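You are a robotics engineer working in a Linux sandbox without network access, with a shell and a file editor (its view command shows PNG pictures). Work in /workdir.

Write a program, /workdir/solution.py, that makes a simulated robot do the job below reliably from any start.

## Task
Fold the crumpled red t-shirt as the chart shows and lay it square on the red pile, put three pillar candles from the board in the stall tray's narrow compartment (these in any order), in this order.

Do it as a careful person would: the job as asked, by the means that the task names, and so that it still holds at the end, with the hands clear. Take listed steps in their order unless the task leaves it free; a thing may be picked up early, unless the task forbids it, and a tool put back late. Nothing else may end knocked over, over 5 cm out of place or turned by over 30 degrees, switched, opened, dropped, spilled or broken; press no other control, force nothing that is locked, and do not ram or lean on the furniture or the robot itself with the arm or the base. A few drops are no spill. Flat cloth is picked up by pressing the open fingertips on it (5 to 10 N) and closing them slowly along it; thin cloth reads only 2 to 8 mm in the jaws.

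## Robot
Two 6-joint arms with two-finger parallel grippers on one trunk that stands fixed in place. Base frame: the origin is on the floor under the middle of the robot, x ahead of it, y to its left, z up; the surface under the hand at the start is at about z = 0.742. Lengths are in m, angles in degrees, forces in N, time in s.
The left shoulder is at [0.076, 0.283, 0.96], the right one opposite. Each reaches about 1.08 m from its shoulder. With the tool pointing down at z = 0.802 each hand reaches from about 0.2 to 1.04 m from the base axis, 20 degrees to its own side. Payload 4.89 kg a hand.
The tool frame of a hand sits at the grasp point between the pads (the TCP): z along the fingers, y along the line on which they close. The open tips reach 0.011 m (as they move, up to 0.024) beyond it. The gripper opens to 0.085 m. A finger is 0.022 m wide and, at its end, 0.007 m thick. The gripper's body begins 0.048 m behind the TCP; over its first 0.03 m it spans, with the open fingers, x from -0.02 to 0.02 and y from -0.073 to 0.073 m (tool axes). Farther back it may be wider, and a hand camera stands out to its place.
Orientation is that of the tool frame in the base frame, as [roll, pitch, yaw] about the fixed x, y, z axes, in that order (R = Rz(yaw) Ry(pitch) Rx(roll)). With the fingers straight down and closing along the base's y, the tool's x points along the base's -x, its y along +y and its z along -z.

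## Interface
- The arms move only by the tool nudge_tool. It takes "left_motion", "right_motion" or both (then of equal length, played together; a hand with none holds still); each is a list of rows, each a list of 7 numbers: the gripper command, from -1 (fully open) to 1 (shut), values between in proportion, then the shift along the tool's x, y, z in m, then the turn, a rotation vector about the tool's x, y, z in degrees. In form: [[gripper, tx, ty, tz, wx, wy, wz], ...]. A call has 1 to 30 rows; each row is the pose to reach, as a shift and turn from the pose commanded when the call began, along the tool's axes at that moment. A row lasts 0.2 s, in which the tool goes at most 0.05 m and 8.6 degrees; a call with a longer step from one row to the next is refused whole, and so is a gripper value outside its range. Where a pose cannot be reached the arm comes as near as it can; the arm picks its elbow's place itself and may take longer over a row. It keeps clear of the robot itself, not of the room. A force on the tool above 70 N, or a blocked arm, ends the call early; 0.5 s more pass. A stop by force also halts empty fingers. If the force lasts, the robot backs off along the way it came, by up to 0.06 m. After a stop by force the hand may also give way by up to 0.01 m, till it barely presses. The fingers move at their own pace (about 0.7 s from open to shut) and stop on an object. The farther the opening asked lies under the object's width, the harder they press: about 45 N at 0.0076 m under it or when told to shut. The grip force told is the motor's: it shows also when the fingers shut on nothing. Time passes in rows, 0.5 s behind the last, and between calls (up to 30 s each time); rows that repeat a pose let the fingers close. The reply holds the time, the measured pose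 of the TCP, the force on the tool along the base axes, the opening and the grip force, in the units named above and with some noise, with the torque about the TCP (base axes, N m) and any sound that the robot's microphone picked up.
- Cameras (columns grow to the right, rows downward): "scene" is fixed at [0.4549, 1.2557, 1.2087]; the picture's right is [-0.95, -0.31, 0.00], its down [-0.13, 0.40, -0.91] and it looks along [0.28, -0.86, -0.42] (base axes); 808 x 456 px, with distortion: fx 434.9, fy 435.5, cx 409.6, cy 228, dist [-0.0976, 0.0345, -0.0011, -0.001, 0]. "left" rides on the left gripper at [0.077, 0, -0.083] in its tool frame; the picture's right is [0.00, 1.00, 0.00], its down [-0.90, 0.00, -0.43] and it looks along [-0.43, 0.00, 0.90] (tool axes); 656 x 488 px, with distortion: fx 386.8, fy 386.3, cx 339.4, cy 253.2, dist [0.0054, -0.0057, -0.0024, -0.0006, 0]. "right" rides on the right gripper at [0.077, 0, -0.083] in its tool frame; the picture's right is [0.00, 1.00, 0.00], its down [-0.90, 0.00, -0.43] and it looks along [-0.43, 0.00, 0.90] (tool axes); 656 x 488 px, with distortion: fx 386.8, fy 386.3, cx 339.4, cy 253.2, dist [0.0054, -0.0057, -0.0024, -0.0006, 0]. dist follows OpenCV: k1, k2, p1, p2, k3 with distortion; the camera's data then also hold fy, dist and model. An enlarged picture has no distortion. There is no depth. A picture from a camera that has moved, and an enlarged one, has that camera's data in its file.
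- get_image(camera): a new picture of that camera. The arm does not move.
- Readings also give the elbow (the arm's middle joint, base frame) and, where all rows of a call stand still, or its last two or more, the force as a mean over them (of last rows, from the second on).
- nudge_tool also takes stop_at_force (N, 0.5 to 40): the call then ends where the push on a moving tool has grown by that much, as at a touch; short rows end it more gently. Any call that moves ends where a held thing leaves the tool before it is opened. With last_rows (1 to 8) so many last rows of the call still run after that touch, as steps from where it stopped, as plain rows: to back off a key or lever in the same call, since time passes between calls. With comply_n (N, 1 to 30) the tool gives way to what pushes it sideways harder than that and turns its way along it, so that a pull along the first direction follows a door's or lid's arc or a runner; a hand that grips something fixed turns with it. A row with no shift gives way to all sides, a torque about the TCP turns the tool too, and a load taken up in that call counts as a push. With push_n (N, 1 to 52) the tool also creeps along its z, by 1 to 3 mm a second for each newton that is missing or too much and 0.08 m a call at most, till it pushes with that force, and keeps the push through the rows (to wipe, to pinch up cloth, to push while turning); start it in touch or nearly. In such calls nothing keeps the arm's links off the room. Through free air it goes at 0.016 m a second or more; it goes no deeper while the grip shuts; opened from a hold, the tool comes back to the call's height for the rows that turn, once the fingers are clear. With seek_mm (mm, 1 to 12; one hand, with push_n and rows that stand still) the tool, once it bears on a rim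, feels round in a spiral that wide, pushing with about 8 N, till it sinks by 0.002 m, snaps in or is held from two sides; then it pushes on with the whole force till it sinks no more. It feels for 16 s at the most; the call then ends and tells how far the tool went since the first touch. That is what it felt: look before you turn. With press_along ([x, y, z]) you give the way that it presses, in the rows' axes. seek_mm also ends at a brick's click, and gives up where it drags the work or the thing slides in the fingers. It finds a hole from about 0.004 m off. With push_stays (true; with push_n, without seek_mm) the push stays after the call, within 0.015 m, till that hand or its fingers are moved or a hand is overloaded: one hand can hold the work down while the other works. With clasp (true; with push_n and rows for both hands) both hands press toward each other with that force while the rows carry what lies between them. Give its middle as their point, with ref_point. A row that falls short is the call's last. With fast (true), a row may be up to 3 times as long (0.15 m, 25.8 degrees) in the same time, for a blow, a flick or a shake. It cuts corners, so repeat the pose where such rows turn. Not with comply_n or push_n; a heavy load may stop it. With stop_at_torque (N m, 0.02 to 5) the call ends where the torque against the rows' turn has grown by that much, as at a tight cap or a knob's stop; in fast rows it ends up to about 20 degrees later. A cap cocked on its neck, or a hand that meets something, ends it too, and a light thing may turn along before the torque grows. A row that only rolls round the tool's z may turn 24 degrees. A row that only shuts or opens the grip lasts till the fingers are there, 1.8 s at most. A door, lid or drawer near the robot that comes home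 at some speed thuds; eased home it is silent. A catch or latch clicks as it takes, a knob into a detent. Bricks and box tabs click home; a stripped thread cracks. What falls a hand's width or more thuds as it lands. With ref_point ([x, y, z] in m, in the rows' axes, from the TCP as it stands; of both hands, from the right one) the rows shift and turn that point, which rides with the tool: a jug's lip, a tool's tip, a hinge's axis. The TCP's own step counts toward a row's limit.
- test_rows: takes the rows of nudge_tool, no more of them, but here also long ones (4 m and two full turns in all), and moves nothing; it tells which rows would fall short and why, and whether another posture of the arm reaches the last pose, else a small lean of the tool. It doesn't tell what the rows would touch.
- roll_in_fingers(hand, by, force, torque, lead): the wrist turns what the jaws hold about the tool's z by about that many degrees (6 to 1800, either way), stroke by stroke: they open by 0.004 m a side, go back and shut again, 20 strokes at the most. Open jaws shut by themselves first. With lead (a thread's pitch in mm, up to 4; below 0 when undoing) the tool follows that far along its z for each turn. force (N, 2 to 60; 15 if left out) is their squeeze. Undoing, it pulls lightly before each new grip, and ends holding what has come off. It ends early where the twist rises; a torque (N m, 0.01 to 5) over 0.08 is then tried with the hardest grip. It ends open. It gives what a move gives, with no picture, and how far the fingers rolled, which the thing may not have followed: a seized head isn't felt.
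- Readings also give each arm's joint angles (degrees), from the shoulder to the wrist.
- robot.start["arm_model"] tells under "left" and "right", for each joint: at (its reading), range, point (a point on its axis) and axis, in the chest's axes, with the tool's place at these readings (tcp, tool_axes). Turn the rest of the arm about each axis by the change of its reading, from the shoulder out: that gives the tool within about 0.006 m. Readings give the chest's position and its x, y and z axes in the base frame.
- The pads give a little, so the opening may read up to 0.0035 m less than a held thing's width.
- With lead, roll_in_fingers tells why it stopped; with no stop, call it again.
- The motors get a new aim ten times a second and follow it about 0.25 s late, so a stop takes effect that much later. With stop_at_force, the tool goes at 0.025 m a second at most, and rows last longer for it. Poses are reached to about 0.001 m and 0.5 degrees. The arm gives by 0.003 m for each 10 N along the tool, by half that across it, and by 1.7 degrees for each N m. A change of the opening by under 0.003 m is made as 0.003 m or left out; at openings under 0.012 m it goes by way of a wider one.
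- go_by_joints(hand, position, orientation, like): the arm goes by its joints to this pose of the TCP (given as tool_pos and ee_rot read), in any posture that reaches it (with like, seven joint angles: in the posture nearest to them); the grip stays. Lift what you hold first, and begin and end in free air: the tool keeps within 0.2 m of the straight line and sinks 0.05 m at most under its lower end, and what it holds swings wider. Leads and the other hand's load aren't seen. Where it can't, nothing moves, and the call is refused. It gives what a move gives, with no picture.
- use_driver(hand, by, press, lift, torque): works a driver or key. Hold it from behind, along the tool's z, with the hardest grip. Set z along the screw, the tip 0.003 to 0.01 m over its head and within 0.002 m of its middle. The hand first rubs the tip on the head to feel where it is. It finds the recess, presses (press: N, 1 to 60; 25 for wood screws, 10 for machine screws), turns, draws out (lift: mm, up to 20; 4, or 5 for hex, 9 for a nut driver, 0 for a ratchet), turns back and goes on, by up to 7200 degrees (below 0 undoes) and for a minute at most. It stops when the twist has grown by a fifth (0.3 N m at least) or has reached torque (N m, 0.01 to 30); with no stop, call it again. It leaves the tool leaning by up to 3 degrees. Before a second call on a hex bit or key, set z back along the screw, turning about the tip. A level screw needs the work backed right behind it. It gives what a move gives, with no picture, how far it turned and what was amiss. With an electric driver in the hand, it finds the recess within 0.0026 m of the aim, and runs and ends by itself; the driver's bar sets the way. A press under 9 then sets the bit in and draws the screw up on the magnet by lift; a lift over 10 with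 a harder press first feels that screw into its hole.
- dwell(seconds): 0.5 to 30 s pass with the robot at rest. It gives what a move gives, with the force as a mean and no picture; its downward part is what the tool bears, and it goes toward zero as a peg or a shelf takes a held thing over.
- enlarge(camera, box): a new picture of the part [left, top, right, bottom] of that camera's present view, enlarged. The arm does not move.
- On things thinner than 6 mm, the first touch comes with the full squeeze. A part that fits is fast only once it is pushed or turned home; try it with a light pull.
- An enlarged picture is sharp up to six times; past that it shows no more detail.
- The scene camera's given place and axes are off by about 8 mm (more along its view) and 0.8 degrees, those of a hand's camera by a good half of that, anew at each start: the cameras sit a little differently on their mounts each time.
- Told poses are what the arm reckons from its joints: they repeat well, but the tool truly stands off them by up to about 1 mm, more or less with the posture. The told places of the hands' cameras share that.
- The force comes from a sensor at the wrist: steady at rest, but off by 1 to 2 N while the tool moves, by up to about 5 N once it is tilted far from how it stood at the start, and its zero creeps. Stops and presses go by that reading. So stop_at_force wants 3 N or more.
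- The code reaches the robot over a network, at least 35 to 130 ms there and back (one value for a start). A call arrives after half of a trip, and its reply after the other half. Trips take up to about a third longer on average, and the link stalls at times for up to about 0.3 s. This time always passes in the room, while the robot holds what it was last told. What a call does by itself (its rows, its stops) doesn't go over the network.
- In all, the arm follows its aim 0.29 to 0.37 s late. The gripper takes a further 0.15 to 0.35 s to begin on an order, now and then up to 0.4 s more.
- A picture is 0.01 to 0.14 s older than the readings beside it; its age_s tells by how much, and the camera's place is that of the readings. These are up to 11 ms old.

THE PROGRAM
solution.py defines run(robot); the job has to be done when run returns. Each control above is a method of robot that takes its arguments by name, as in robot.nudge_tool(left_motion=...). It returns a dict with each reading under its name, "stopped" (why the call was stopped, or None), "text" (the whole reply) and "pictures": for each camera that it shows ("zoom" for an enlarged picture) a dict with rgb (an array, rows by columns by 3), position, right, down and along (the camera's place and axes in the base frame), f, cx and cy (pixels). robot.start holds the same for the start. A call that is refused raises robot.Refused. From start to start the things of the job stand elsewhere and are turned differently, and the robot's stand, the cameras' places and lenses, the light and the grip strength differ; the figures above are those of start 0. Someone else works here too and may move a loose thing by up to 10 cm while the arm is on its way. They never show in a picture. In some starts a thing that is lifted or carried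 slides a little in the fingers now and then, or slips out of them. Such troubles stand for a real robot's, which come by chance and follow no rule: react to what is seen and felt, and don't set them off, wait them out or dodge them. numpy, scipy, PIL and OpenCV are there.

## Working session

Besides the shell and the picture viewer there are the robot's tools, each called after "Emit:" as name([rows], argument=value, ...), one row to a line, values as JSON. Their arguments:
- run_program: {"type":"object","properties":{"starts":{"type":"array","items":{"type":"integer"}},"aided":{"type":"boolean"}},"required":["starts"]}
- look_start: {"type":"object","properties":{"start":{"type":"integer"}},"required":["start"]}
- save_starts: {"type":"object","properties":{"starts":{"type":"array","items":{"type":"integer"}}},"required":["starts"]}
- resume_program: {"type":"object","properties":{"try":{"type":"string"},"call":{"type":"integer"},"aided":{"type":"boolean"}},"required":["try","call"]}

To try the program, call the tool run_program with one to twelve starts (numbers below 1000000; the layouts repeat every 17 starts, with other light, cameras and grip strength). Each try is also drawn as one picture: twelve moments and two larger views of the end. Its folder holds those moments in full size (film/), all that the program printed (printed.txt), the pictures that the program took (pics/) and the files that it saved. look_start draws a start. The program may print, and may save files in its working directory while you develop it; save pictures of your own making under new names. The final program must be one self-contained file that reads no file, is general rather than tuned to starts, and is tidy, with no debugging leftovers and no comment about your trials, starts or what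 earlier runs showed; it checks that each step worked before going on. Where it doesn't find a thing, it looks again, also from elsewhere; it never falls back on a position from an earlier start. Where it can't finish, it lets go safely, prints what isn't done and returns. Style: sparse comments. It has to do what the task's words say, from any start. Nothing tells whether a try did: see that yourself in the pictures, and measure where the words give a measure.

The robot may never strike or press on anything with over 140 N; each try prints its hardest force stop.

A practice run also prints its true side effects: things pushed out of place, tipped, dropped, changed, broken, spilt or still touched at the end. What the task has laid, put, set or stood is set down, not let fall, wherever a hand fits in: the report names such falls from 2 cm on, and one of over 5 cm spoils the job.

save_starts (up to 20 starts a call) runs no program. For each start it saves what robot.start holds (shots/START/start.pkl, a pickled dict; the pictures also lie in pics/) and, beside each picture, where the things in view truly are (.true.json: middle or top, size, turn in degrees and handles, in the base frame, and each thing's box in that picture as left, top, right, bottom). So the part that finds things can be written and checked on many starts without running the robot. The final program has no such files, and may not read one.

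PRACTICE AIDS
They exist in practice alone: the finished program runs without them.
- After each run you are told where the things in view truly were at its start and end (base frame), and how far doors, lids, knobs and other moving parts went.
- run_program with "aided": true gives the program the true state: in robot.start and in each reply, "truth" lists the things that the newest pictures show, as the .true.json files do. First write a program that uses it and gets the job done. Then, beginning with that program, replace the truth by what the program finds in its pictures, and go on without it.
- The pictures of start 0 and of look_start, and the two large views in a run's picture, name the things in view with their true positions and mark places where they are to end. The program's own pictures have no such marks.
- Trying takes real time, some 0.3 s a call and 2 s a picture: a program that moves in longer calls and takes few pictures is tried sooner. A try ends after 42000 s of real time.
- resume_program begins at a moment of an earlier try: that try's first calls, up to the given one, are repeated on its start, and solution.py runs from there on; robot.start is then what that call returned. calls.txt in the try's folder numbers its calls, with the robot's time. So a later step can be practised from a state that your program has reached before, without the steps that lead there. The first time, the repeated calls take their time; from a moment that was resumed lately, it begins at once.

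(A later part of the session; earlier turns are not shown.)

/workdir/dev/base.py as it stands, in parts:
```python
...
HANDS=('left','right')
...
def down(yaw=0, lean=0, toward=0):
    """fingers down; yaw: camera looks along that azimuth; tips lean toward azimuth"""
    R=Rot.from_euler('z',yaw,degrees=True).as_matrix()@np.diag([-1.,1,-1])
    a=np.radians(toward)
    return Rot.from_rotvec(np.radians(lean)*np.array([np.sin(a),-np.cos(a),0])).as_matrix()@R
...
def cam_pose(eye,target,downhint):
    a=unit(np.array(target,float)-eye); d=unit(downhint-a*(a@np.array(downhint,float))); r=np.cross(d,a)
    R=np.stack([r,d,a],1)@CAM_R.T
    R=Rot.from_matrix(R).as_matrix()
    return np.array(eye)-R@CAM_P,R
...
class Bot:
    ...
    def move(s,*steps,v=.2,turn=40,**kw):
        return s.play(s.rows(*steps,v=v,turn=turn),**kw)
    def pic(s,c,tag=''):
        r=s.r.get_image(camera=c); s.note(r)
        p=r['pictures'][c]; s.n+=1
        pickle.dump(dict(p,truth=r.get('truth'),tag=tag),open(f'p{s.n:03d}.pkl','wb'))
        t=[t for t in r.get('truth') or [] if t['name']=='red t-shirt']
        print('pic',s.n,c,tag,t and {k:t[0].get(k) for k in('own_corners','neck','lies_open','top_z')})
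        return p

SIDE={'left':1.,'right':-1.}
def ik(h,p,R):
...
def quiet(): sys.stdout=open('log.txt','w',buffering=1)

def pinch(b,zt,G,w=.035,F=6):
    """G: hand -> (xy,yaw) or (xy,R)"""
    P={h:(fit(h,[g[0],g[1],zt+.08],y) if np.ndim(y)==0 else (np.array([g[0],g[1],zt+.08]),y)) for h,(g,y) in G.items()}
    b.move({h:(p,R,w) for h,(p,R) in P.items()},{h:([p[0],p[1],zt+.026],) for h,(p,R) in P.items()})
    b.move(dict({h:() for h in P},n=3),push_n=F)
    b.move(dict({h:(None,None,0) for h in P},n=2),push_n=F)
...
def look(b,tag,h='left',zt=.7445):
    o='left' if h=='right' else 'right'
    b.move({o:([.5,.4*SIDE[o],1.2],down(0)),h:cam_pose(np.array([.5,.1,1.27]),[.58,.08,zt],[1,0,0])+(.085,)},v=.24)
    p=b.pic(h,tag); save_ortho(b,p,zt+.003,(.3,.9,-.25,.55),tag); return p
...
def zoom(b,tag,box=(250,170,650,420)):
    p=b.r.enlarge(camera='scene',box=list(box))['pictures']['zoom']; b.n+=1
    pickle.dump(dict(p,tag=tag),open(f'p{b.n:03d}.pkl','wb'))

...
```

View /tmp/a.png

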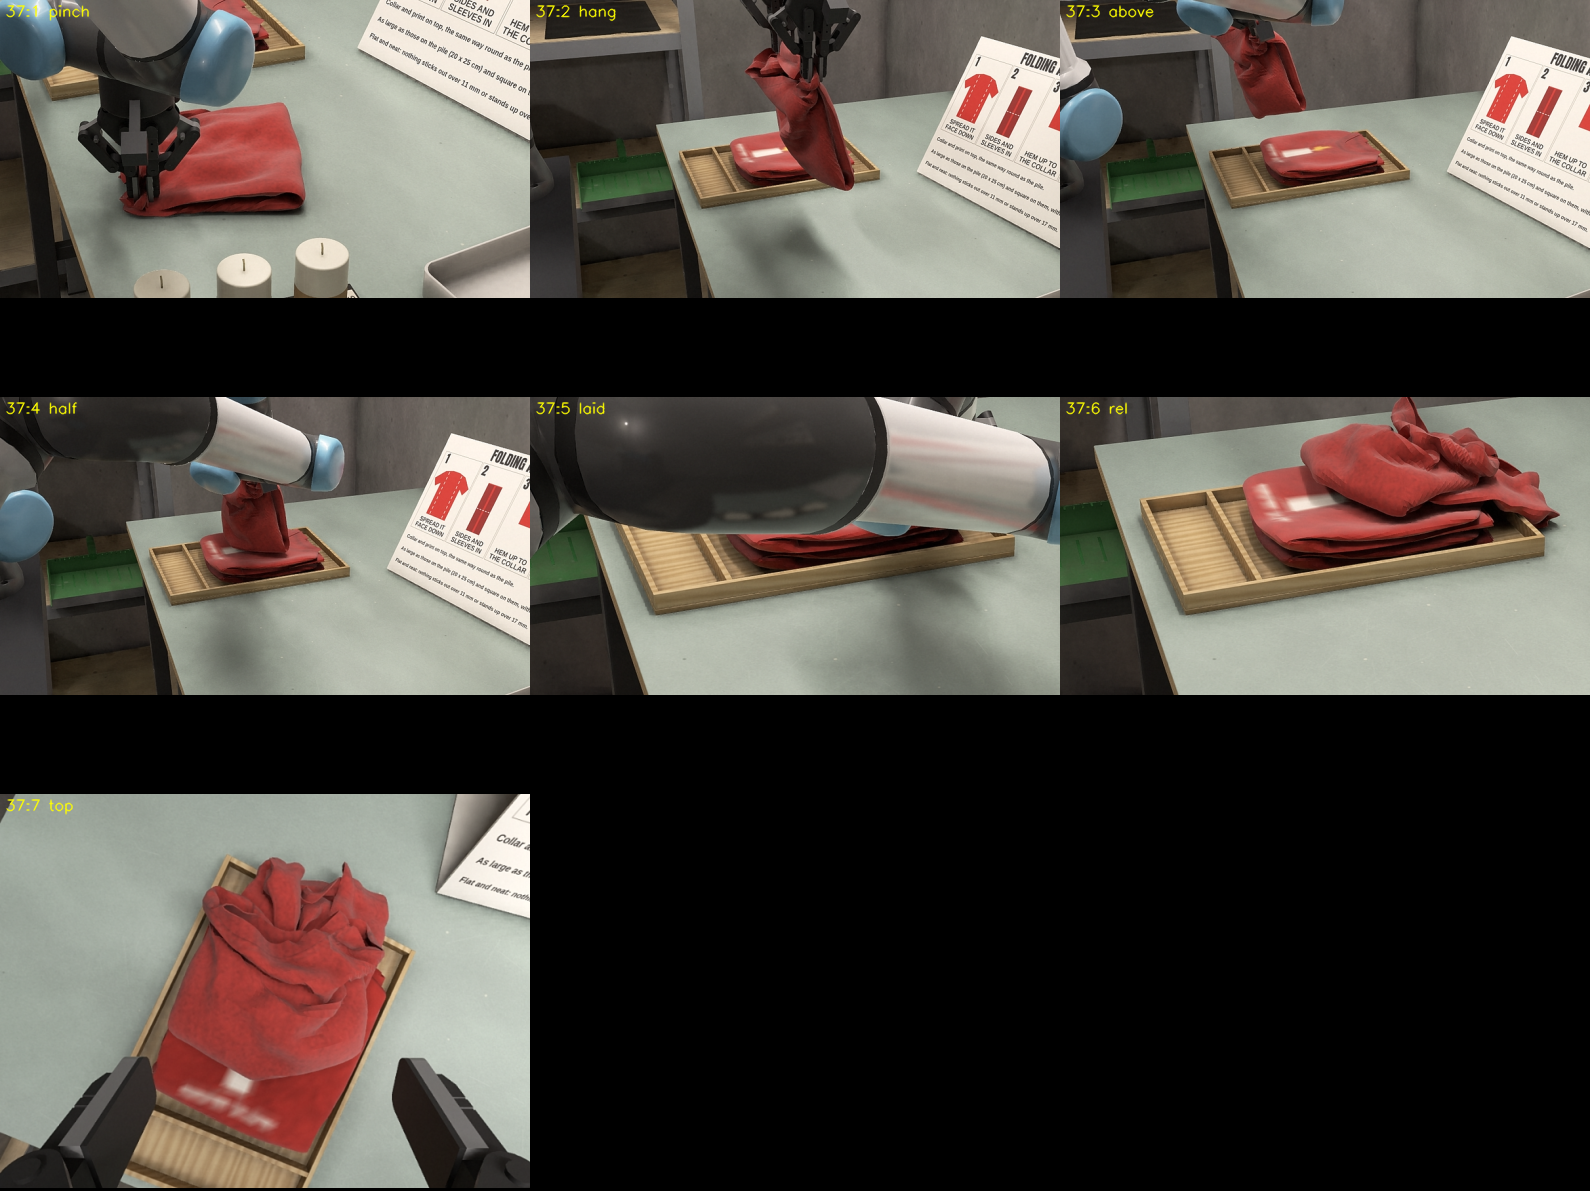

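```bash
cd /workdir && cat > solution.py <<'E'
import sys,os; sys.path.insert(0,'/workdir/dev')
from base import *
def run(robot):
    quiet()
    b=Bot(robot); zt=.7445
    B=(270,130,580,350)
    def under(y0,sg,xs):
        pinch(b,zt,{h:([x,y0],0) for h,x in xs.items()},w=.032)
        def at(d,z,**kw): return dict({h:([x+.003*SIDE[h],y0-sg*d,zt+.024+z],) for h,x in xs.items()},**kw)
        b.move(at(.17,.18),{'n':2}); zoom(b,'apex',B)
        b.move(at(.17,.145),at(.08,.065)); zoom(b,'half',B)
        b.move(at(.04,.035),at(-.015,.006))
        b.move({h:(None,None,.014) for h in HANDS},at(-.04,.014,v=.08),at(-.04,.14)); zoom(b,'rel',B)
    b.move({'right':([.41,-.1,1.0],),'left':([.75,0,1.0],down(0))})
    under(.009,-1,{'left':.785,'right':.41})
    look(b,'side')
E
```

```text
(no output)
```

Emit:
resume_program(try="015_start37", call=63, aided=true)

```text
start 37: the program ran to its end; ended at 155 s after 13 calls; force stops 0; side effects: none; picture: runs/029_start37/film.png
truly, at the start (base frame, m): red t-shirt middle [0.814, -0.25, 0.771], its own corners (two of the hem, then the upper outer ends) [[0.799, -0.33, 0.75], [0.701, -0.188, 0.75], [0.83, -0.183, 0.749], [0.83, -0.269, 0.749]], the middle of its top edge [0.832, -0.18, 0.75], 19% lying open; pillar candle middle [0.458, -0.192, 0.791], turned 88.0 degrees; stall tray's narrow compartment top [0.419, 0.458, 0.75], turned -89.0 degrees; pillar candle middle [0.53, -0.194, 0.791], turned 88.0 degrees; pillar candle middle [0.386, -0.19, 0.791], turned 88.0 degrees; folding chart middle [0.972, 0.158, 0.877], turned -77.0 degrees; plastic tray middle [0.796, -0.266, 0.762], turned -82.0 degrees; folded red t-shirt middle [0.594, 0.46, 0.781], turned -89.0 degrees; board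 middle [0.468, -0.192, 0.749], turned 88.0 degrees
truly, at the end (base frame, m): red t-shirt middle [0.636, 0.106, 0.751], its own corners (two of the hem, then the upper outer ends) [[0.387, 0.25, 0.753], [0.381, 0.048, 0.748], [0.758, 0.114, 0.745], [0.742, 0.238, 0.745]], the middle of its top edge [0.834, 0.066, 0.746], 71% lying open; pillar candle middle [0.458, -0.192, 0.791], turned 88.0 degrees; stall tray's narrow compartment top [0.419, 0.458, 0.75], turned -89.0 degrees; pillar candle middle [0.53, -0.194, 0.791], turned 88.0 degrees; pillar candle middle [0.386, -0.19, 0.791], turned 88.0 degrees
```

```bash
cd /workdir && python3 dev/sheet.py 029 2 720 1 2 3 5 && cut -c1-360 runs/029_start37/log.txt; tail -1 runs/029_start37/calls.txt
```

```text
[move] t=136.2 real=1 stop=None l: p=[0.7502, -0.0001, 1.0] F=[0.0, -0.1, -0.2] w=0.0853 g=0.0 r: p=[0.41, -0.0994, 1.0008] F=[-0.2, -0.5, 0.0] w=0.085 g=0.0 []
[move] t=138.5 real=6 stop=None l: p=[0.7863, 0.0098, 0.7707] F=[-0.3, -0.6, 5.0] w=0.032 g=0.0 r: p=[0.4099, 0.0105, 0.7714] F=[-0.2, -0.5, 0.8] w=0.032 g=0.0 []
[move] t=139.8 real=16 stop=None l: p=[0.7864, 0.0097, 0.7706] F=[-0.69, 0.05, 5.01] w=0.032 g=0.6 r: p=[0.4099, 0.0105, 0.7703] F=[-1.29, -1.58, 4.92] w=0.032 g=0.8 []
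[move] t=142.7 real=46 stop=None l: p=[0.7863, 0.0101, 0.7717] F=[-0.53, 0.27, 5.84] w=0.0032 g=24.9 r: p=[0.4105, 0.0106, 0.7711] F=[-0.31, -0.48, 6.35] w=0.0043 g=15.1 []
[move] t=145.2 real=65 stop=None l: p=[0.7881, 0.1783, 0.9471] F=[-0.34, -0.16, -0.56] w=0.0032 g=25.1 r: p=[0.4073, 0.1779, 0.9464] F=[-0.31, -0.68, -0.21] w=0.004 g=15.5 []
[move] t=147.1 real=80 stop=None l: p=[0.7882, 0.0891, 0.8324] F=[-0.4, -0.4, -0.3] w=0.0032 g=24.9 r: p=[0.407, 0.0886, 0.8332] F=[0.0, -0.6, -0.1] w=0.004 g=15.6 []
[move] t=148.7 real=95 stop=None l: p=[0.7878, -0.0056, 0.775] F=[0.1, 0.5, 2.2] w=0.0032 g=24.4 r: p=[0.4073, -0.0057, 0.776] F=[0.0, -0.1, 0.8] w=0.004 g=15.0 []
[move] t=151.6 real=119 stop=None l: p=[0.788, -0.0305, 0.908] F=[0.3, -0.3, -0.2] w=0.014 g=0.1 r: p=[0.4067, -0.0309, 0.9075] F=[-0.2, -0.6, -0.7] w=0.014 g=0.0 []
[move] t=154.6 real=121 stop=None l: p=[0.5496, 0.0958, 1.1689] F=[0.1, 0.0, -0.2] w=0.0853 g=0.1 r: p=[0.4994, -0.3998, 1.201] F=[-0.5, -0.5, -0.5] w=0.014 g=0.0 []
pic 4 left side {'own_corners': [[0.387, 0.25, 0.753], [0.381, 0.048, 0.748], [0.758, 0.114, 0.745], [0.742, 0.238, 0.745]], 'neck': [0.834, 0.066, 0.746], 'lies_open': 0.71, 'top_z': 0.768}
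76 154.6 s get_image
```

View /tmp/a.png

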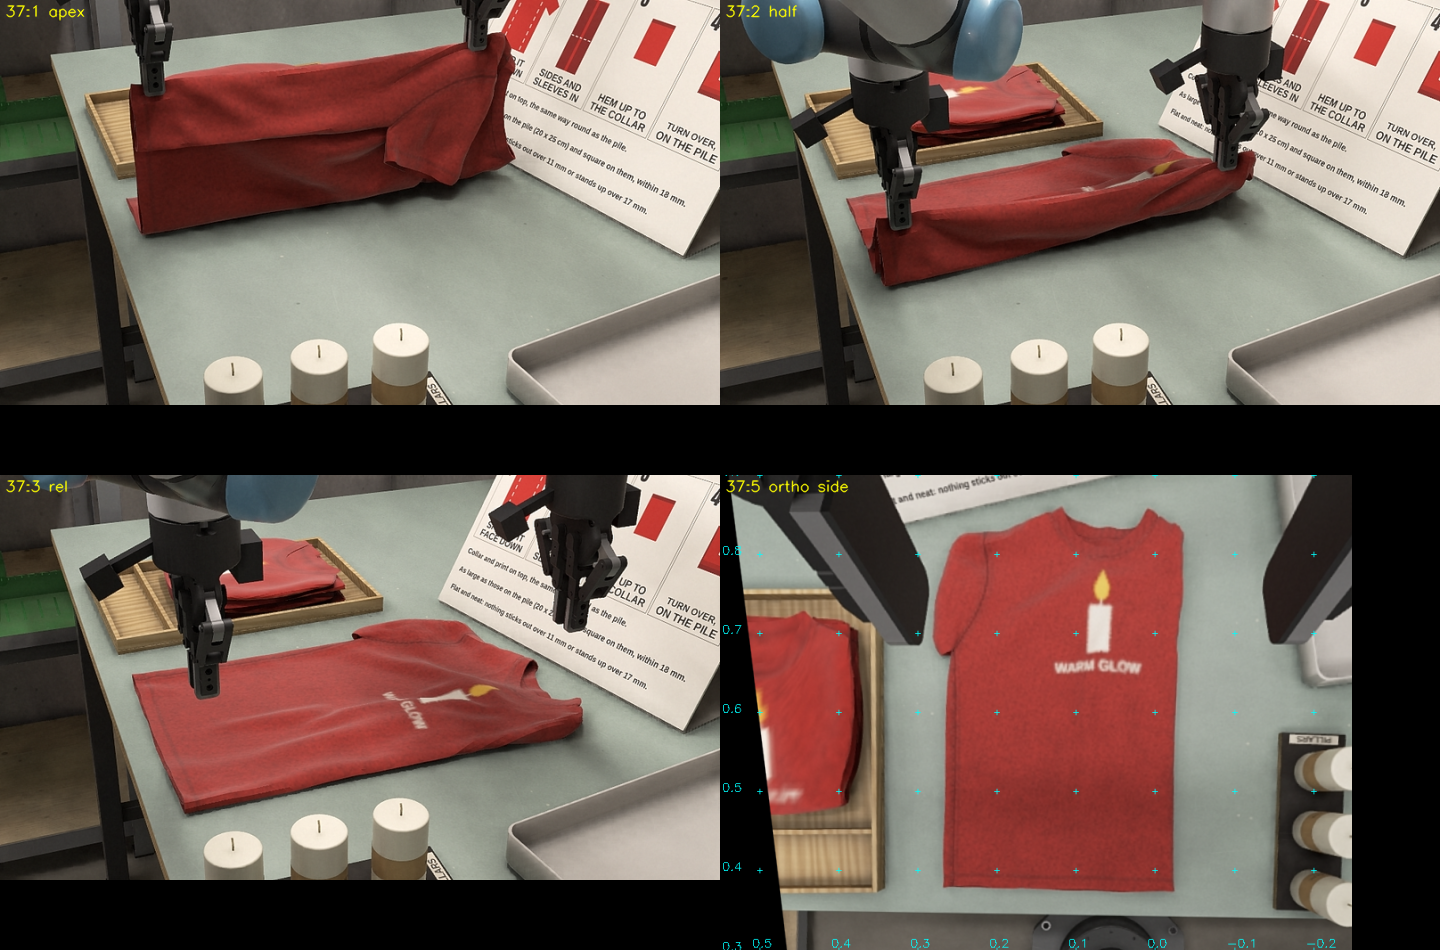

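```bash
cd /workdir && cat > solution.py <<'E'
import sys,os; sys.path.insert(0,'/workdir/dev')
from base import *
def run(robot):
    quiet()
    b=Bot(robot); zt=.7445
    B=(270,130,580,350)
    def under(sg,G):
        pinch(b,zt,{h:(g,0) for h,g in G.items()},w=.032)
        def at(d,z,**kw): return dict({h:([g[0]+.003*SIDE[h],g[1]-sg*d,zt+.024+z],) for h,g in G.items()},**kw)
        b.move(at(.17,.18),{'n':2}); zoom(b,'apex',B)
        b.move(at(.17,.145),at(.08,.065),at(.04,.035),at(-.015,.006))
        b.move({h:(None,None,.014) for h in HANDS},at(-.04,.014,v=.08),at(-.04,.14)); zoom(b,'rel',B)
    b.move({'right':([.41,-.1,1.0],),'left':([.75,0.2,1.0],down(0))},{'right':([.41,.15,.88],)})
    under(1,{'left':(.79,.179),'right':(.41,.189)})
    look(b,'side')
E
```

```text
(no output)
```

Emit:
resume_program(try="029_start37", call=76, aided=true)

```text
start 37: the program ran to its end; ended at 180 s after 11 calls; force stops 0; side effects: none; picture: runs/030_start37/film.png
truly, at the start (base frame, m): red t-shirt middle [0.814, -0.25, 0.771], its own corners (two of the hem, then the upper outer ends) [[0.799, -0.33, 0.75], [0.701, -0.188, 0.75], [0.83, -0.183, 0.749], [0.83, -0.269, 0.749]], the middle of its top edge [0.832, -0.18, 0.75], 19% lying open; pillar candle middle [0.458, -0.192, 0.791], turned 88.0 degrees; stall tray's narrow compartment top [0.419, 0.458, 0.75], turned -89.0 degrees; pillar candle middle [0.53, -0.194, 0.791], turned 88.0 degrees; pillar candle middle [0.386, -0.19, 0.791], turned 88.0 degrees; folding chart middle [0.972, 0.158, 0.877], turned -77.0 degrees; plastic tray middle [0.796, -0.266, 0.762], turned -82.0 degrees; folded red t-shirt middle [0.594, 0.46, 0.781], turned -89.0 degrees; board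 middle [0.468, -0.192, 0.749], turned 88.0 degrees
truly, at the end (base frame, m): red t-shirt middle [0.635, 0.1, 0.752], its own corners (two of the hem, then the upper outer ends) [[0.383, 0.166, 0.746], [0.379, 0.068, 0.746], [0.756, 0.12, 0.745], [0.754, 0.072, 0.749]], the middle of its top edge [0.842, 0.088, 0.746], 56% lying open; pillar candle middle [0.458, -0.192, 0.791], turned 88.0 degrees; stall tray's narrow compartment top [0.419, 0.458, 0.75], turned -89.0 degrees; pillar candle middle [0.53, -0.194, 0.791], turned 88.0 degrees; pillar candle middle [0.386, -0.19, 0.791], turned 88.0 degrees
```

```bash
cd /workdir && python3 dev/sheet.py 030 3 530 1 2 4 && cut -c1-400 runs/030_start37/log.txt; tail -1 runs/030_start37/calls.txt
```

```text
[move] t=158.9 real=2 stop=None l: p=[0.7491, 0.2005, 0.9989] F=[0.1, 0.2, -0.3] w=0.0853 g=0.0 r: p=[0.4111, 0.1491, 0.8771] F=[-0.4, -0.3, -0.1] w=0.014 g=0.0 []
[move] t=161.0 real=6 stop=None l: p=[0.7914, 0.1786, 0.7712] F=[0.2, -0.1, 0.4] w=0.032 g=0.1 r: p=[0.4104, 0.1891, 0.7708] F=[0.5, -0.6, 1.9] w=0.0324 g=0.1 []
[move] t=162.3 real=16 stop=None l: p=[0.7914, 0.1787, 0.7697] F=[-0.96, -0.22, 4.88] w=0.032 g=0.3 r: p=[0.4105, 0.1892, 0.7705] F=[-0.09, -0.72, 4.6] w=0.0324 g=0.3 []
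[move] t=168.2 real=85 stop=None l: p=[0.7915, 0.1792, 0.7706] F=[0.94, -0.93, 5.49] w=0.0032 g=25.4 r: p=[0.4107, 0.1895, 0.7715] F=[-0.49, -1.15, 5.73] w=0.005 g=5.3 []
[move] t=170.8 real=118 stop=None l: p=[0.7928, 0.0088, 0.9451] F=[-0.5, -0.53, -0.27] w=0.0032 g=24.6 r: p=[0.4065, 0.0188, 0.946] F=[0.04, -0.76, -0.17] w=0.0047 g=4.3 []
[move] t=173.4 real=164 stop=None l: p=[0.7937, 0.1941, 0.7752] F=[-0.3, -1.1, 0.9] w=0.0032 g=24.6 r: p=[0.407, 0.2042, 0.7747] F=[0.0, -1.1, 0.8] w=0.0047 g=5.0 []
[move] t=175.9 real=186 stop=None l: p=[0.7927, 0.2192, 0.9074] F=[-0.3, -0.6, -0.6] w=0.0144 g=0.0 r: p=[0.4072, 0.2281, 0.9084] F=[-0.2, -0.3, -0.3] w=0.014 g=0.1 []
[move] t=179.7 real=189 stop=None l: p=[0.5502, 0.0962, 1.1698] F=[0.2, 0.4, 0.0] w=0.0853 g=0.0 r: p=[0.4976, -0.4008, 1.1985] F=[-0.3, -0.5, -0.1] w=0.014 g=0.1 []
pic 3 left side {'own_corners': [[0.383, 0.166, 0.746], [0.379, 0.068, 0.746], [0.756, 0.12, 0.745], [0.754, 0.072, 0.749]], 'neck': [0.842, 0.088, 0.746], 'lies_open': 0.56, 'top_z': 0.779}
87 179.7 s get_image
```

View /tmp/a.png

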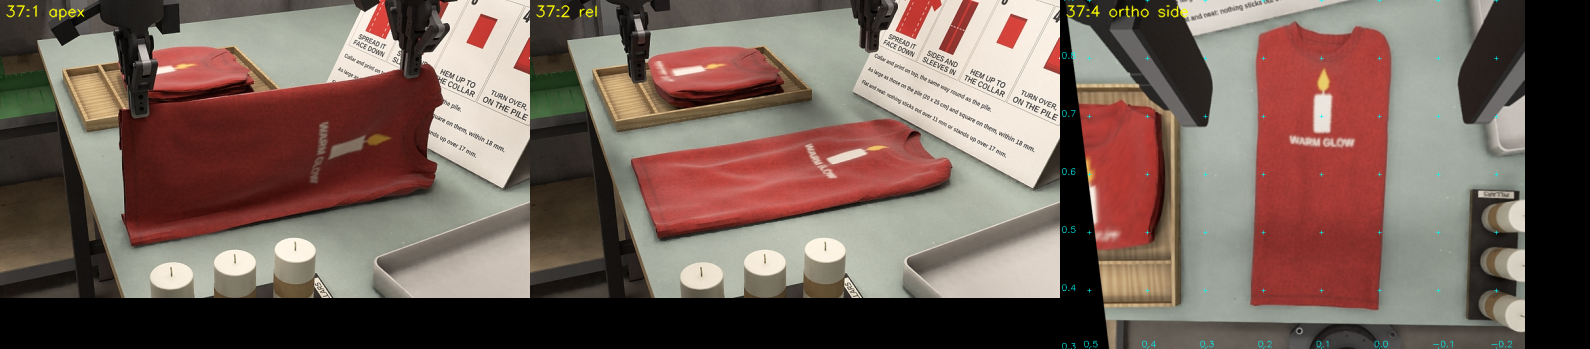

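```bash
cd /workdir && cat > solution.py <<'E'
import sys,os; sys.path.insert(0,'/workdir/dev')
from base import *
def run(robot):
    quiet()
    b=Bot(robot); zt=.7445
    B=(170,0,560,290); L='left'
    G={'left':([.80,.178],-90),'right':([.80,.012],90)}
    b.move({'right':([.75,-.05,1.0],down(90)),'left':([.75,0.25,1.0],down(-90))})
    pinch(b,zt,{h:(g,down(y,5,y)) for h,(g,y) in G.items()},w=.038)
    half=.084
    def both(x,y,z,lr=5,ll=0,**kw):
        d={}
        for h in HANDS:
            p=np.array([x,y+SIDE[h]*half,zt+z]); R=down(-90,ll,0) if h=='left' else down(90,lr,75)
            d[h]=(p-.024*R[:,2],R)
        print({h:ik(h,*d[h])['margin'].round(3) for h in HANDS})
        return dict(d,**kw)
    b.move(both(.66,.095,.18),both(.5,.095,.38),both(.46,.1,.5,20),{'n':2}); zoom(b,'hang',B)
    b.move(both(.6,.4,.51,70,10),both(.70,.46,.5,85,20),{'n':3}); zoom(b,'above',B)
    b.move(both(.70,.46,.455,85,20),both(.58,.46,.36,70,10)); zoom(b,'q1',B); b.pic('scene')
    b.move(both(.46,.46,.25,50),both(.47,.46,.21,45)); zoom(b,'half',B)
    b.move(both(.58,.46,.15,45),both(.645,.46,.1,50),both(.66,.46,.07,50)); zoom(b,'laid',(250,140,450,260))
    b.move({h:(None,None,.04) for h in HANDS},{h:(b.p[h]+[0,0,.14],) for h in HANDS})
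    b.move({'right':([.5,-.4,1.2],down(0))}); zoom(b,'rel',(250,140,450,260))
    b.move({'left':cam_pose(np.array([.55,.46,1.15]),[.62,.46,zt],[1,0,0])+(.085,)})
    b.pic('left','top')
E
```

```text
(no output)
```

Emit:
resume_program(try="030_start37", call=87, aided=true)

```text
start 37: the program ran to its end; ended at 218 s after 20 calls; force stops 0; side effects: none; picture: runs/031_start37/film.png
truly, at the start (base frame, m): red t-shirt middle [0.814, -0.25, 0.771], its own corners (two of the hem, then the upper outer ends) [[0.799, -0.33, 0.75], [0.701, -0.188, 0.75], [0.83, -0.183, 0.749], [0.83, -0.269, 0.749]], the middle of its top edge [0.832, -0.18, 0.75], 19% lying open; pillar candle middle [0.458, -0.192, 0.791], turned 88.0 degrees; stall tray's narrow compartment top [0.419, 0.458, 0.75], turned -89.0 degrees; pillar candle middle [0.53, -0.194, 0.791], turned 88.0 degrees; pillar candle middle [0.386, -0.19, 0.791], turned 88.0 degrees; folding chart middle [0.972, 0.158, 0.877], turned -77.0 degrees; plastic tray middle [0.796, -0.266, 0.762], turned -82.0 degrees; folded red t-shirt middle [0.594, 0.46, 0.781], turned -89.0 degrees; board middle [0.468, -0.192, 0.749], turned 88.0 degrees
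truly, at the end (base frame, m): red t-shirt middle [0.585, 0.453, 0.807], its own corners (two of the hem, then the upper outer ends) [[0.68, 0.568, 0.788], [0.662, 0.359, 0.793], [0.552, 0.438, 0.812], [0.492, 0.583, 0.804]], the middle of its top edge [0.661, 0.444, 0.8], 32% lying open; pillar candle middle [0.458, -0.192, 0.791], turned 88.0 degrees; stall tray's narrow compartment top [0.419, 0.458, 0.75], turned -89.0 degrees; pillar candle middle [0.53, -0.194, 0.791], turned 88.0 degrees; pillar candle middle [0.386, -0.19, 0.791], turned 88.0 degrees; folded red t-shirt middle [0.594, 0.46, 0.781], turned -89.0 degrees; folded red t-shirt middle [0.602, 0.463, 0.761], turned -90.0 degrees; stall tray middle [0.563, 0.46, 0.755], turned -89.0 degrees
```

```bash
cd /workdir && ASP=.75 python3 dev/sheet.py 031 3 530 1 2 3 5 7 8 && cut -c1-400 runs/031_start37/log.txt; tail -1 runs/031_start37/calls.txt
```

```text
[move] t=182.9 real=2 stop=None l: p=[0.7506, 0.2495, 0.9995] F=[-0.2, -0.7, 0.1] w=0.0853 g=0.1 r: p=[0.751, -0.0497, 0.9999] F=[-0.7, -1.6, 0.2] w=0.014 g=0.1 []
[move] t=184.9 real=6 stop=None l: p=[0.8009, 0.1782, 0.7711] F=[-1.6, 0.5, 6.9] w=0.0389 g=1.1 r: p=[0.8011, 0.012, 0.772] F=[-0.4, -1.5, 6.5] w=0.0382 g=0.7 []
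[move] t=186.2 real=17 stop=None l: p=[0.8007, 0.1782, 0.7713] F=[-0.67, 0.08, 5.1] w=0.0389 g=1.0 r: p=[0.8011, 0.012, 0.7722] F=[-0.36, -1.37, 4.84] w=0.0382 g=0.1 []
[move] t=192.1 real=84 stop=None l: p=[0.801, 0.1776, 0.7729] F=[-0.62, -0.26, 6.13] w=0.0043 g=5.4 r: p=[0.8013, 0.0119, 0.7742] F=[-0.62, -0.73, 5.85] w=0.0065 g=12.9 []
{'left': np.float64(0.237), 'right': np.float64(0.169)}
{'left': np.float64(0.24), 'right': np.float64(0.176)}
{'left': np.float64(0.167), 'right': np.float64(0.17)}
[move] t=196.6 real=127 stop=None l: p=[0.46, 0.1814, 1.2663] F=[-0.23, -0.67, -0.18] w=0.0025 g=25.1 r: p=[0.4575, 0.0113, 1.264] F=[-0.25, -0.83, 0.19] w=0.0047 g=25.1 []
{'left': np.float64(0.156), 'right': np.float64(0.122)}
{'left': np.float64(0.141), 'right': np.float64(0.026)}
[move] t=200.4 real=162 stop=None l: p=[0.6909, 0.5446, 1.2675] F=[1.06, -3.29, -0.04] w=0.0025 g=24.6 r: p=[0.6932, 0.3542, 1.2479] F=[3.13, 2.05, 0.34] w=0.0047 g=24.5 []
{'left': np.float64(0.173), 'right': np.float64(0.037)}
{'left': np.float64(0.277), 'right': np.float64(0.137)}
[move] t=202.4 real=183 stop=None l: p=[0.5759, 0.543, 1.128] F=[0.6, -2.0, -0.3] w=0.0025 g=24.6 r: p=[0.5739, 0.3537, 1.1136] F=[2.5, 0.2, 0.0] w=0.0047 g=25.0 []
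pic 4 scene  {'own_corners': [[0.682, 0.565, 0.792], [0.663, 0.362, 0.793], [0.573, 0.421, 1.003], [0.553, 0.586, 0.946]], 'neck': [0.608, 0.436, 1.086], 'lies_open': 0.21, 'top_z': 1.122}
{'left': np.float64(0.395), 'right': np.float64(0.192)}
{'left': np.float64(0.414), 'right': np.float64(0.181)}
[move] t=204.5 real=207 stop=None l: p=[0.4693, 0.544, 0.9789] F=[0.1, -1.6, 0.2] w=0.0025 g=25.1 r: p=[0.4655, 0.3597, 0.9716] F=[0.5, -0.8, 0.5] w=0.0047 g=24.6 []
{'left': np.float64(0.354), 'right': np.float64(0.128)}
{'left': np.float64(0.311), 'right': np.float64(0.099)}
{'left': np.float64(0.305), 'right': np.float64(0.088)}
[move] t=207.0 real=241 stop=None l: p=[0.6598, 0.543, 0.8378] F=[-0.3, -1.7, 0.3] w=0.0025 g=24.3 r: p=[0.6549, 0.3576, 0.83] F=[0.1, -0.6, 3.4] w=0.0047 g=24.8 []
[move] t=209.3 real=267 stop=None l: p=[0.66, 0.5442, 0.9773] F=[0.5, -0.2, -0.8] w=0.0403 g=0.0 r: p=[0.6547, 0.3583, 0.968] F=[0.6, -1.3, -0.2] w=0.0396 g=0.0 []
[move] t=214.4 real=270 stop=None r: p=[0.4994, -0.3992, 1.2018] F=[-0.5, -0.6, 0.0] w=0.0396 g=0.1 []
[move] t=217.6 real=272 stop=None l: p=[0.6015, 0.4607, 1.0503] F=[0.4, 0.3, -0.2] w=0.0853 g=0.0 []
pic 8 left top {'own_corners': [[0.68, 0.568, 0.788], [0.662, 0.359, 0.793], [0.552, 0.438, 0.812], [0.492, 0.583, 0.804]], 'neck': [0.661, 0.444, 0.8], 'lies_open': 0.32, 'top_z': 0.838}
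107 217.7 s get_image
```

View /tmp/a.png

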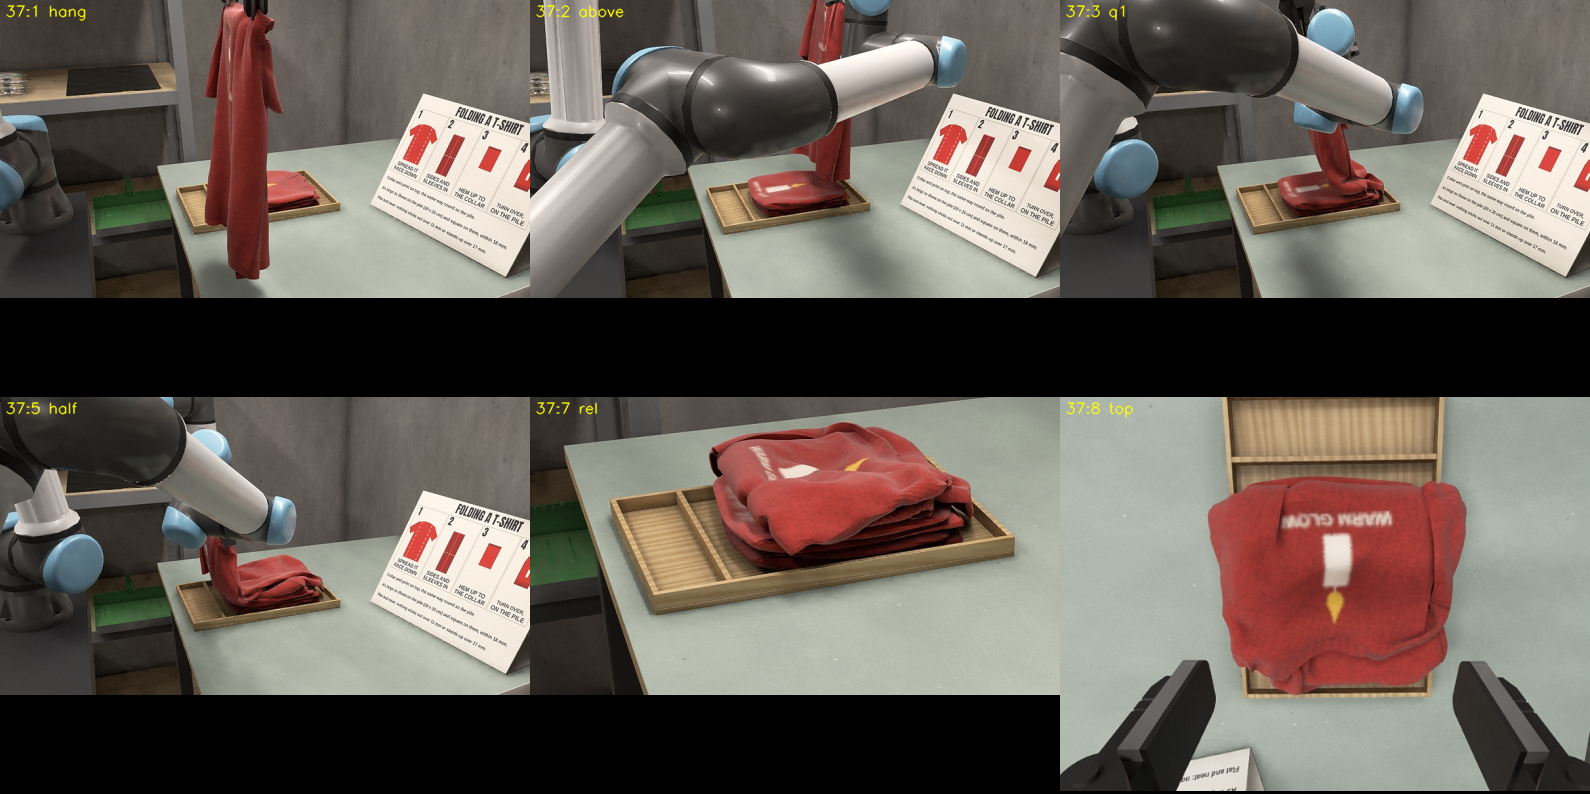

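```bash
cd /workdir && cat > solution.py <<'E'
import sys,os; sys.path.insert(0,'/workdir/dev')
from base import *
def run(robot):
    quiet()
    b=Bot(robot); zt=.7445
    B=(220,60,560,320); L='left'
    G={'left':([.598,.19],-90),'right':([.596,.025],90)}
    b.move({'right':([.6,-.05,1.0],down(90)),'left':([.6,0.25,1.0],down(-90))})
    pinch(b,zt,{h:(g,down(y,3,y)) for h,(g,y) in G.items()},w=.046)
    half=.0835
    def both(x,y,z,lr=3,ll=0,tw=75,**kw):
        d={}
        for h in HANDS:
            p=np.array([x,y+SIDE[h]*half,zt+z]); R=down(-90,ll,0) if h=='left' else down(90,lr,tw)
            d[h]=(p-.024*R[:,2],R)
        print({h:ik(h,*d[h])['margin'].round(3) for h in HANDS})
        return dict(d,**kw)
    b.move(both(.6,.107,.12)); zoom(b,'lift',B)
    b.move(both(.6,.107,.3),{'n':2}); zoom(b,'hang',B); b.pic('scene')
    b.move(both(.7,.3,.31,30),both(.735,.46,.30,60),{'n':2}); zoom(b,'above',B); b.pic('scene')
    b.move(both(.735,.46,.265,60),both(.65,.46,.24,50),both(.58,.46,.175,40,15,60)); zoom(b,'q1',B)
    b.move(both(.51,.46,.10,45,30,45),both(.485,.46,.065,50,35,40)); zoom(b,'laid',(250,140,450,260))
    b.move({h:(None,None,.02) for h in HANDS},both(.46,.46,.085,50,30,40,v=.08),both(.47,.46,.2,30,10,60))
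    b.move({'right':([.5,-.4,1.2],down(0))}); zoom(b,'rel',(250,140,450,260))
    b.move({'left':cam_pose(np.array([.58,.46,1.2]),[.65,.46,zt],[1,0,0])+(.085,)})
    b.pic('left','top')
E
```

```text
(no output)
```

Emit:
resume_program(try="030_start37", call=87, aided=true)

```text
start 37: the program ran to its end; ended at 214 s after 21 calls; force stops 0; side effects: none; picture: runs/032_start37/film.png
truly, at the start (base frame, m): red t-shirt middle [0.814, -0.25, 0.771], its own corners (two of the hem, then the upper outer ends) [[0.799, -0.33, 0.75], [0.701, -0.188, 0.75], [0.83, -0.183, 0.749], [0.83, -0.269, 0.749]], the middle of its top edge [0.832, -0.18, 0.75], 19% lying open; pillar candle middle [0.458, -0.192, 0.791], turned 88.0 degrees; stall tray's narrow compartment top [0.419, 0.458, 0.75], turned -89.0 degrees; pillar candle middle [0.53, -0.194, 0.791], turned 88.0 degrees; pillar candle middle [0.386, -0.19, 0.791], turned 88.0 degrees; folding chart middle [0.972, 0.158, 0.877], turned -77.0 degrees; plastic tray middle [0.796, -0.266, 0.762], turned -82.0 degrees; folded red t-shirt middle [0.594, 0.46, 0.781], turned -89.0 degrees; board middle [0.468, -0.192, 0.749], turned 88.0 degrees
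truly, at the end (base frame, m): red t-shirt middle [0.586, 0.456, 0.806], its own corners (two of the hem, then the upper outer ends) [[0.663, 0.555, 0.806], [0.666, 0.404, 0.797], [0.631, 0.446, 0.797], [0.643, 0.455, 0.795]], the middle of its top edge [0.72, 0.445, 0.788], 32% lying open; pillar candle middle [0.458, -0.192, 0.791], turned 88.0 degrees; stall tray's narrow compartment top [0.419, 0.458, 0.75], turned -89.0 degrees; pillar candle middle [0.53, -0.194, 0.791], turned 88.0 degrees; pillar candle middle [0.386, -0.19, 0.791], turned 88.0 degrees; folded red t-shirt middle [0.594, 0.46, 0.781], turned -89.0 degrees; folded red t-shirt middle [0.602, 0.463, 0.761], turned -90.0 degrees; stall tray middle [0.563, 0.46, 0.755], turned -89.0 degrees
```

```bash
cd /workdir && ASP=.75 python3 dev/sheet.py 032 3 530 'lift|hang|above|q1|rel|top' && cut -c1-400 runs/032_start37/log.txt | grep -v float64; tail -1 runs/032_start37/calls.txt
```

```text
[move] t=183.7 real=2 stop=None l: p=[0.6002, 0.2498, 0.9992] F=[-0.4, -0.6, -0.3] w=0.0853 g=0.0 r: p=[0.601, -0.0504, 1.0003] F=[-0.3, -1.1, 0.2] w=0.014 g=0.0 []
[move] t=185.8 real=6 stop=None l: p=[0.5984, 0.1899, 0.7714] F=[0.1, -0.6, 0.9] w=0.0464 g=0.3 r: p=[0.5972, 0.0243, 0.7718] F=[-0.7, -1.4, 1.8] w=0.0461 g=0.6 []
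[move] t=187.1 real=18 stop=None l: p=[0.5984, 0.1898, 0.7698] F=[-0.01, -0.48, 3.11] w=0.0464 g=0.4 r: p=[0.5969, 0.0243, 0.7708] F=[-1.16, -1.12, 4.65] w=0.0461 g=0.3 []
[move] t=189.8 real=55 stop=None l: p=[0.5985, 0.1899, 0.7724] F=[0.87, -0.72, 6.64] w=0.0058 g=15.5 r: p=[0.5976, 0.0247, 0.7739] F=[-0.55, -0.49, 5.68] w=0.0076 g=14.4 []
[move] t=192.0 real=87 stop=None l: p=[0.6001, 0.19, 0.8855] F=[0.1, -0.4, -0.8] w=0.005 g=15.6 r: p=[0.5992, 0.0225, 0.8852] F=[-0.3, -0.4, -0.7] w=0.0068 g=13.4 []
[move] t=194.2 real=108 stop=None l: p=[0.6, 0.1899, 1.0686] F=[-0.16, -0.5, -0.43] w=0.005 g=15.2 r: p=[0.5992, 0.0231, 1.0681] F=[-0.41, -0.67, -0.36] w=0.0068 g=13.3 []
pic 3 scene  {'own_corners': [[0.596, 0.195, 0.847], [0.604, 0.058, 0.839], [0.574, 0.099, 0.876], [0.579, 0.108, 0.864]], 'neck': [0.623, 0.094, 0.809], 'lies_open': 0.1, 'top_z': 1.065}
[move] t=197.6 real=148 stop=None l: p=[0.7359, 0.5437, 1.0676] F=[0.16, -1.77, -0.17] w=0.005 g=15.6 r: p=[0.731, 0.3571, 1.0562] F=[1.76, 0.43, 0.56] w=0.0068 g=13.0 []
pic 5 scene  {'own_corners': [[0.732, 0.549, 0.846], [0.762, 0.422, 0.852], [0.724, 0.443, 0.882], [0.714, 0.456, 0.864]], 'neck': [0.774, 0.442, 0.817], 'lies_open': 0.11, 'top_z': 1.07}
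[move] t=200.1 real=174 stop=None l: p=[0.5733, 0.5422, 0.9432] F=[0.6, -1.7, -0.5] w=0.005 g=15.4 r: p=[0.5722, 0.3623, 0.9387] F=[0.7, -0.7, 0.1] w=0.0068 g=12.5 []
[move] t=202.5 real=203 stop=None l: p=[0.4719, 0.5438, 0.8289] F=[1.0, -2.3, 0.3] w=0.0047 g=24.3 r: p=[0.4706, 0.3648, 0.8248] F=[1.1, 0.0, 0.4] w=0.0065 g=12.6 []
[move] t=205.3 real=226 stop=None l: p=[0.4649, 0.5434, 0.9683] F=[0.3, -0.9, -0.3] w=0.0194 g=0.1 r: p=[0.4644, 0.3653, 0.9653] F=[0.3, -1.3, 0.1] w=0.0194 g=0.0 []
[move] t=210.2 real=228 stop=None r: p=[0.5009, -0.3998, 1.1983] F=[-0.1, -0.3, -0.2] w=0.0194 g=0.1 []
[move] t=213.5 real=231 stop=None l: p=[0.6296, 0.4595, 1.0992] F=[0.6, 0.1, -0.3] w=0.0853 g=0.0 []
pic 9 left top {'own_corners': [[0.663, 0.555, 0.806], [0.666, 0.404, 0.797], [0.631, 0.446, 0.797], [0.643, 0.455, 0.795]], 'neck': [0.72, 0.445, 0.788], 'lies_open': 0.32, 'top_z': 0.827}
108 213.6 s get_image
```

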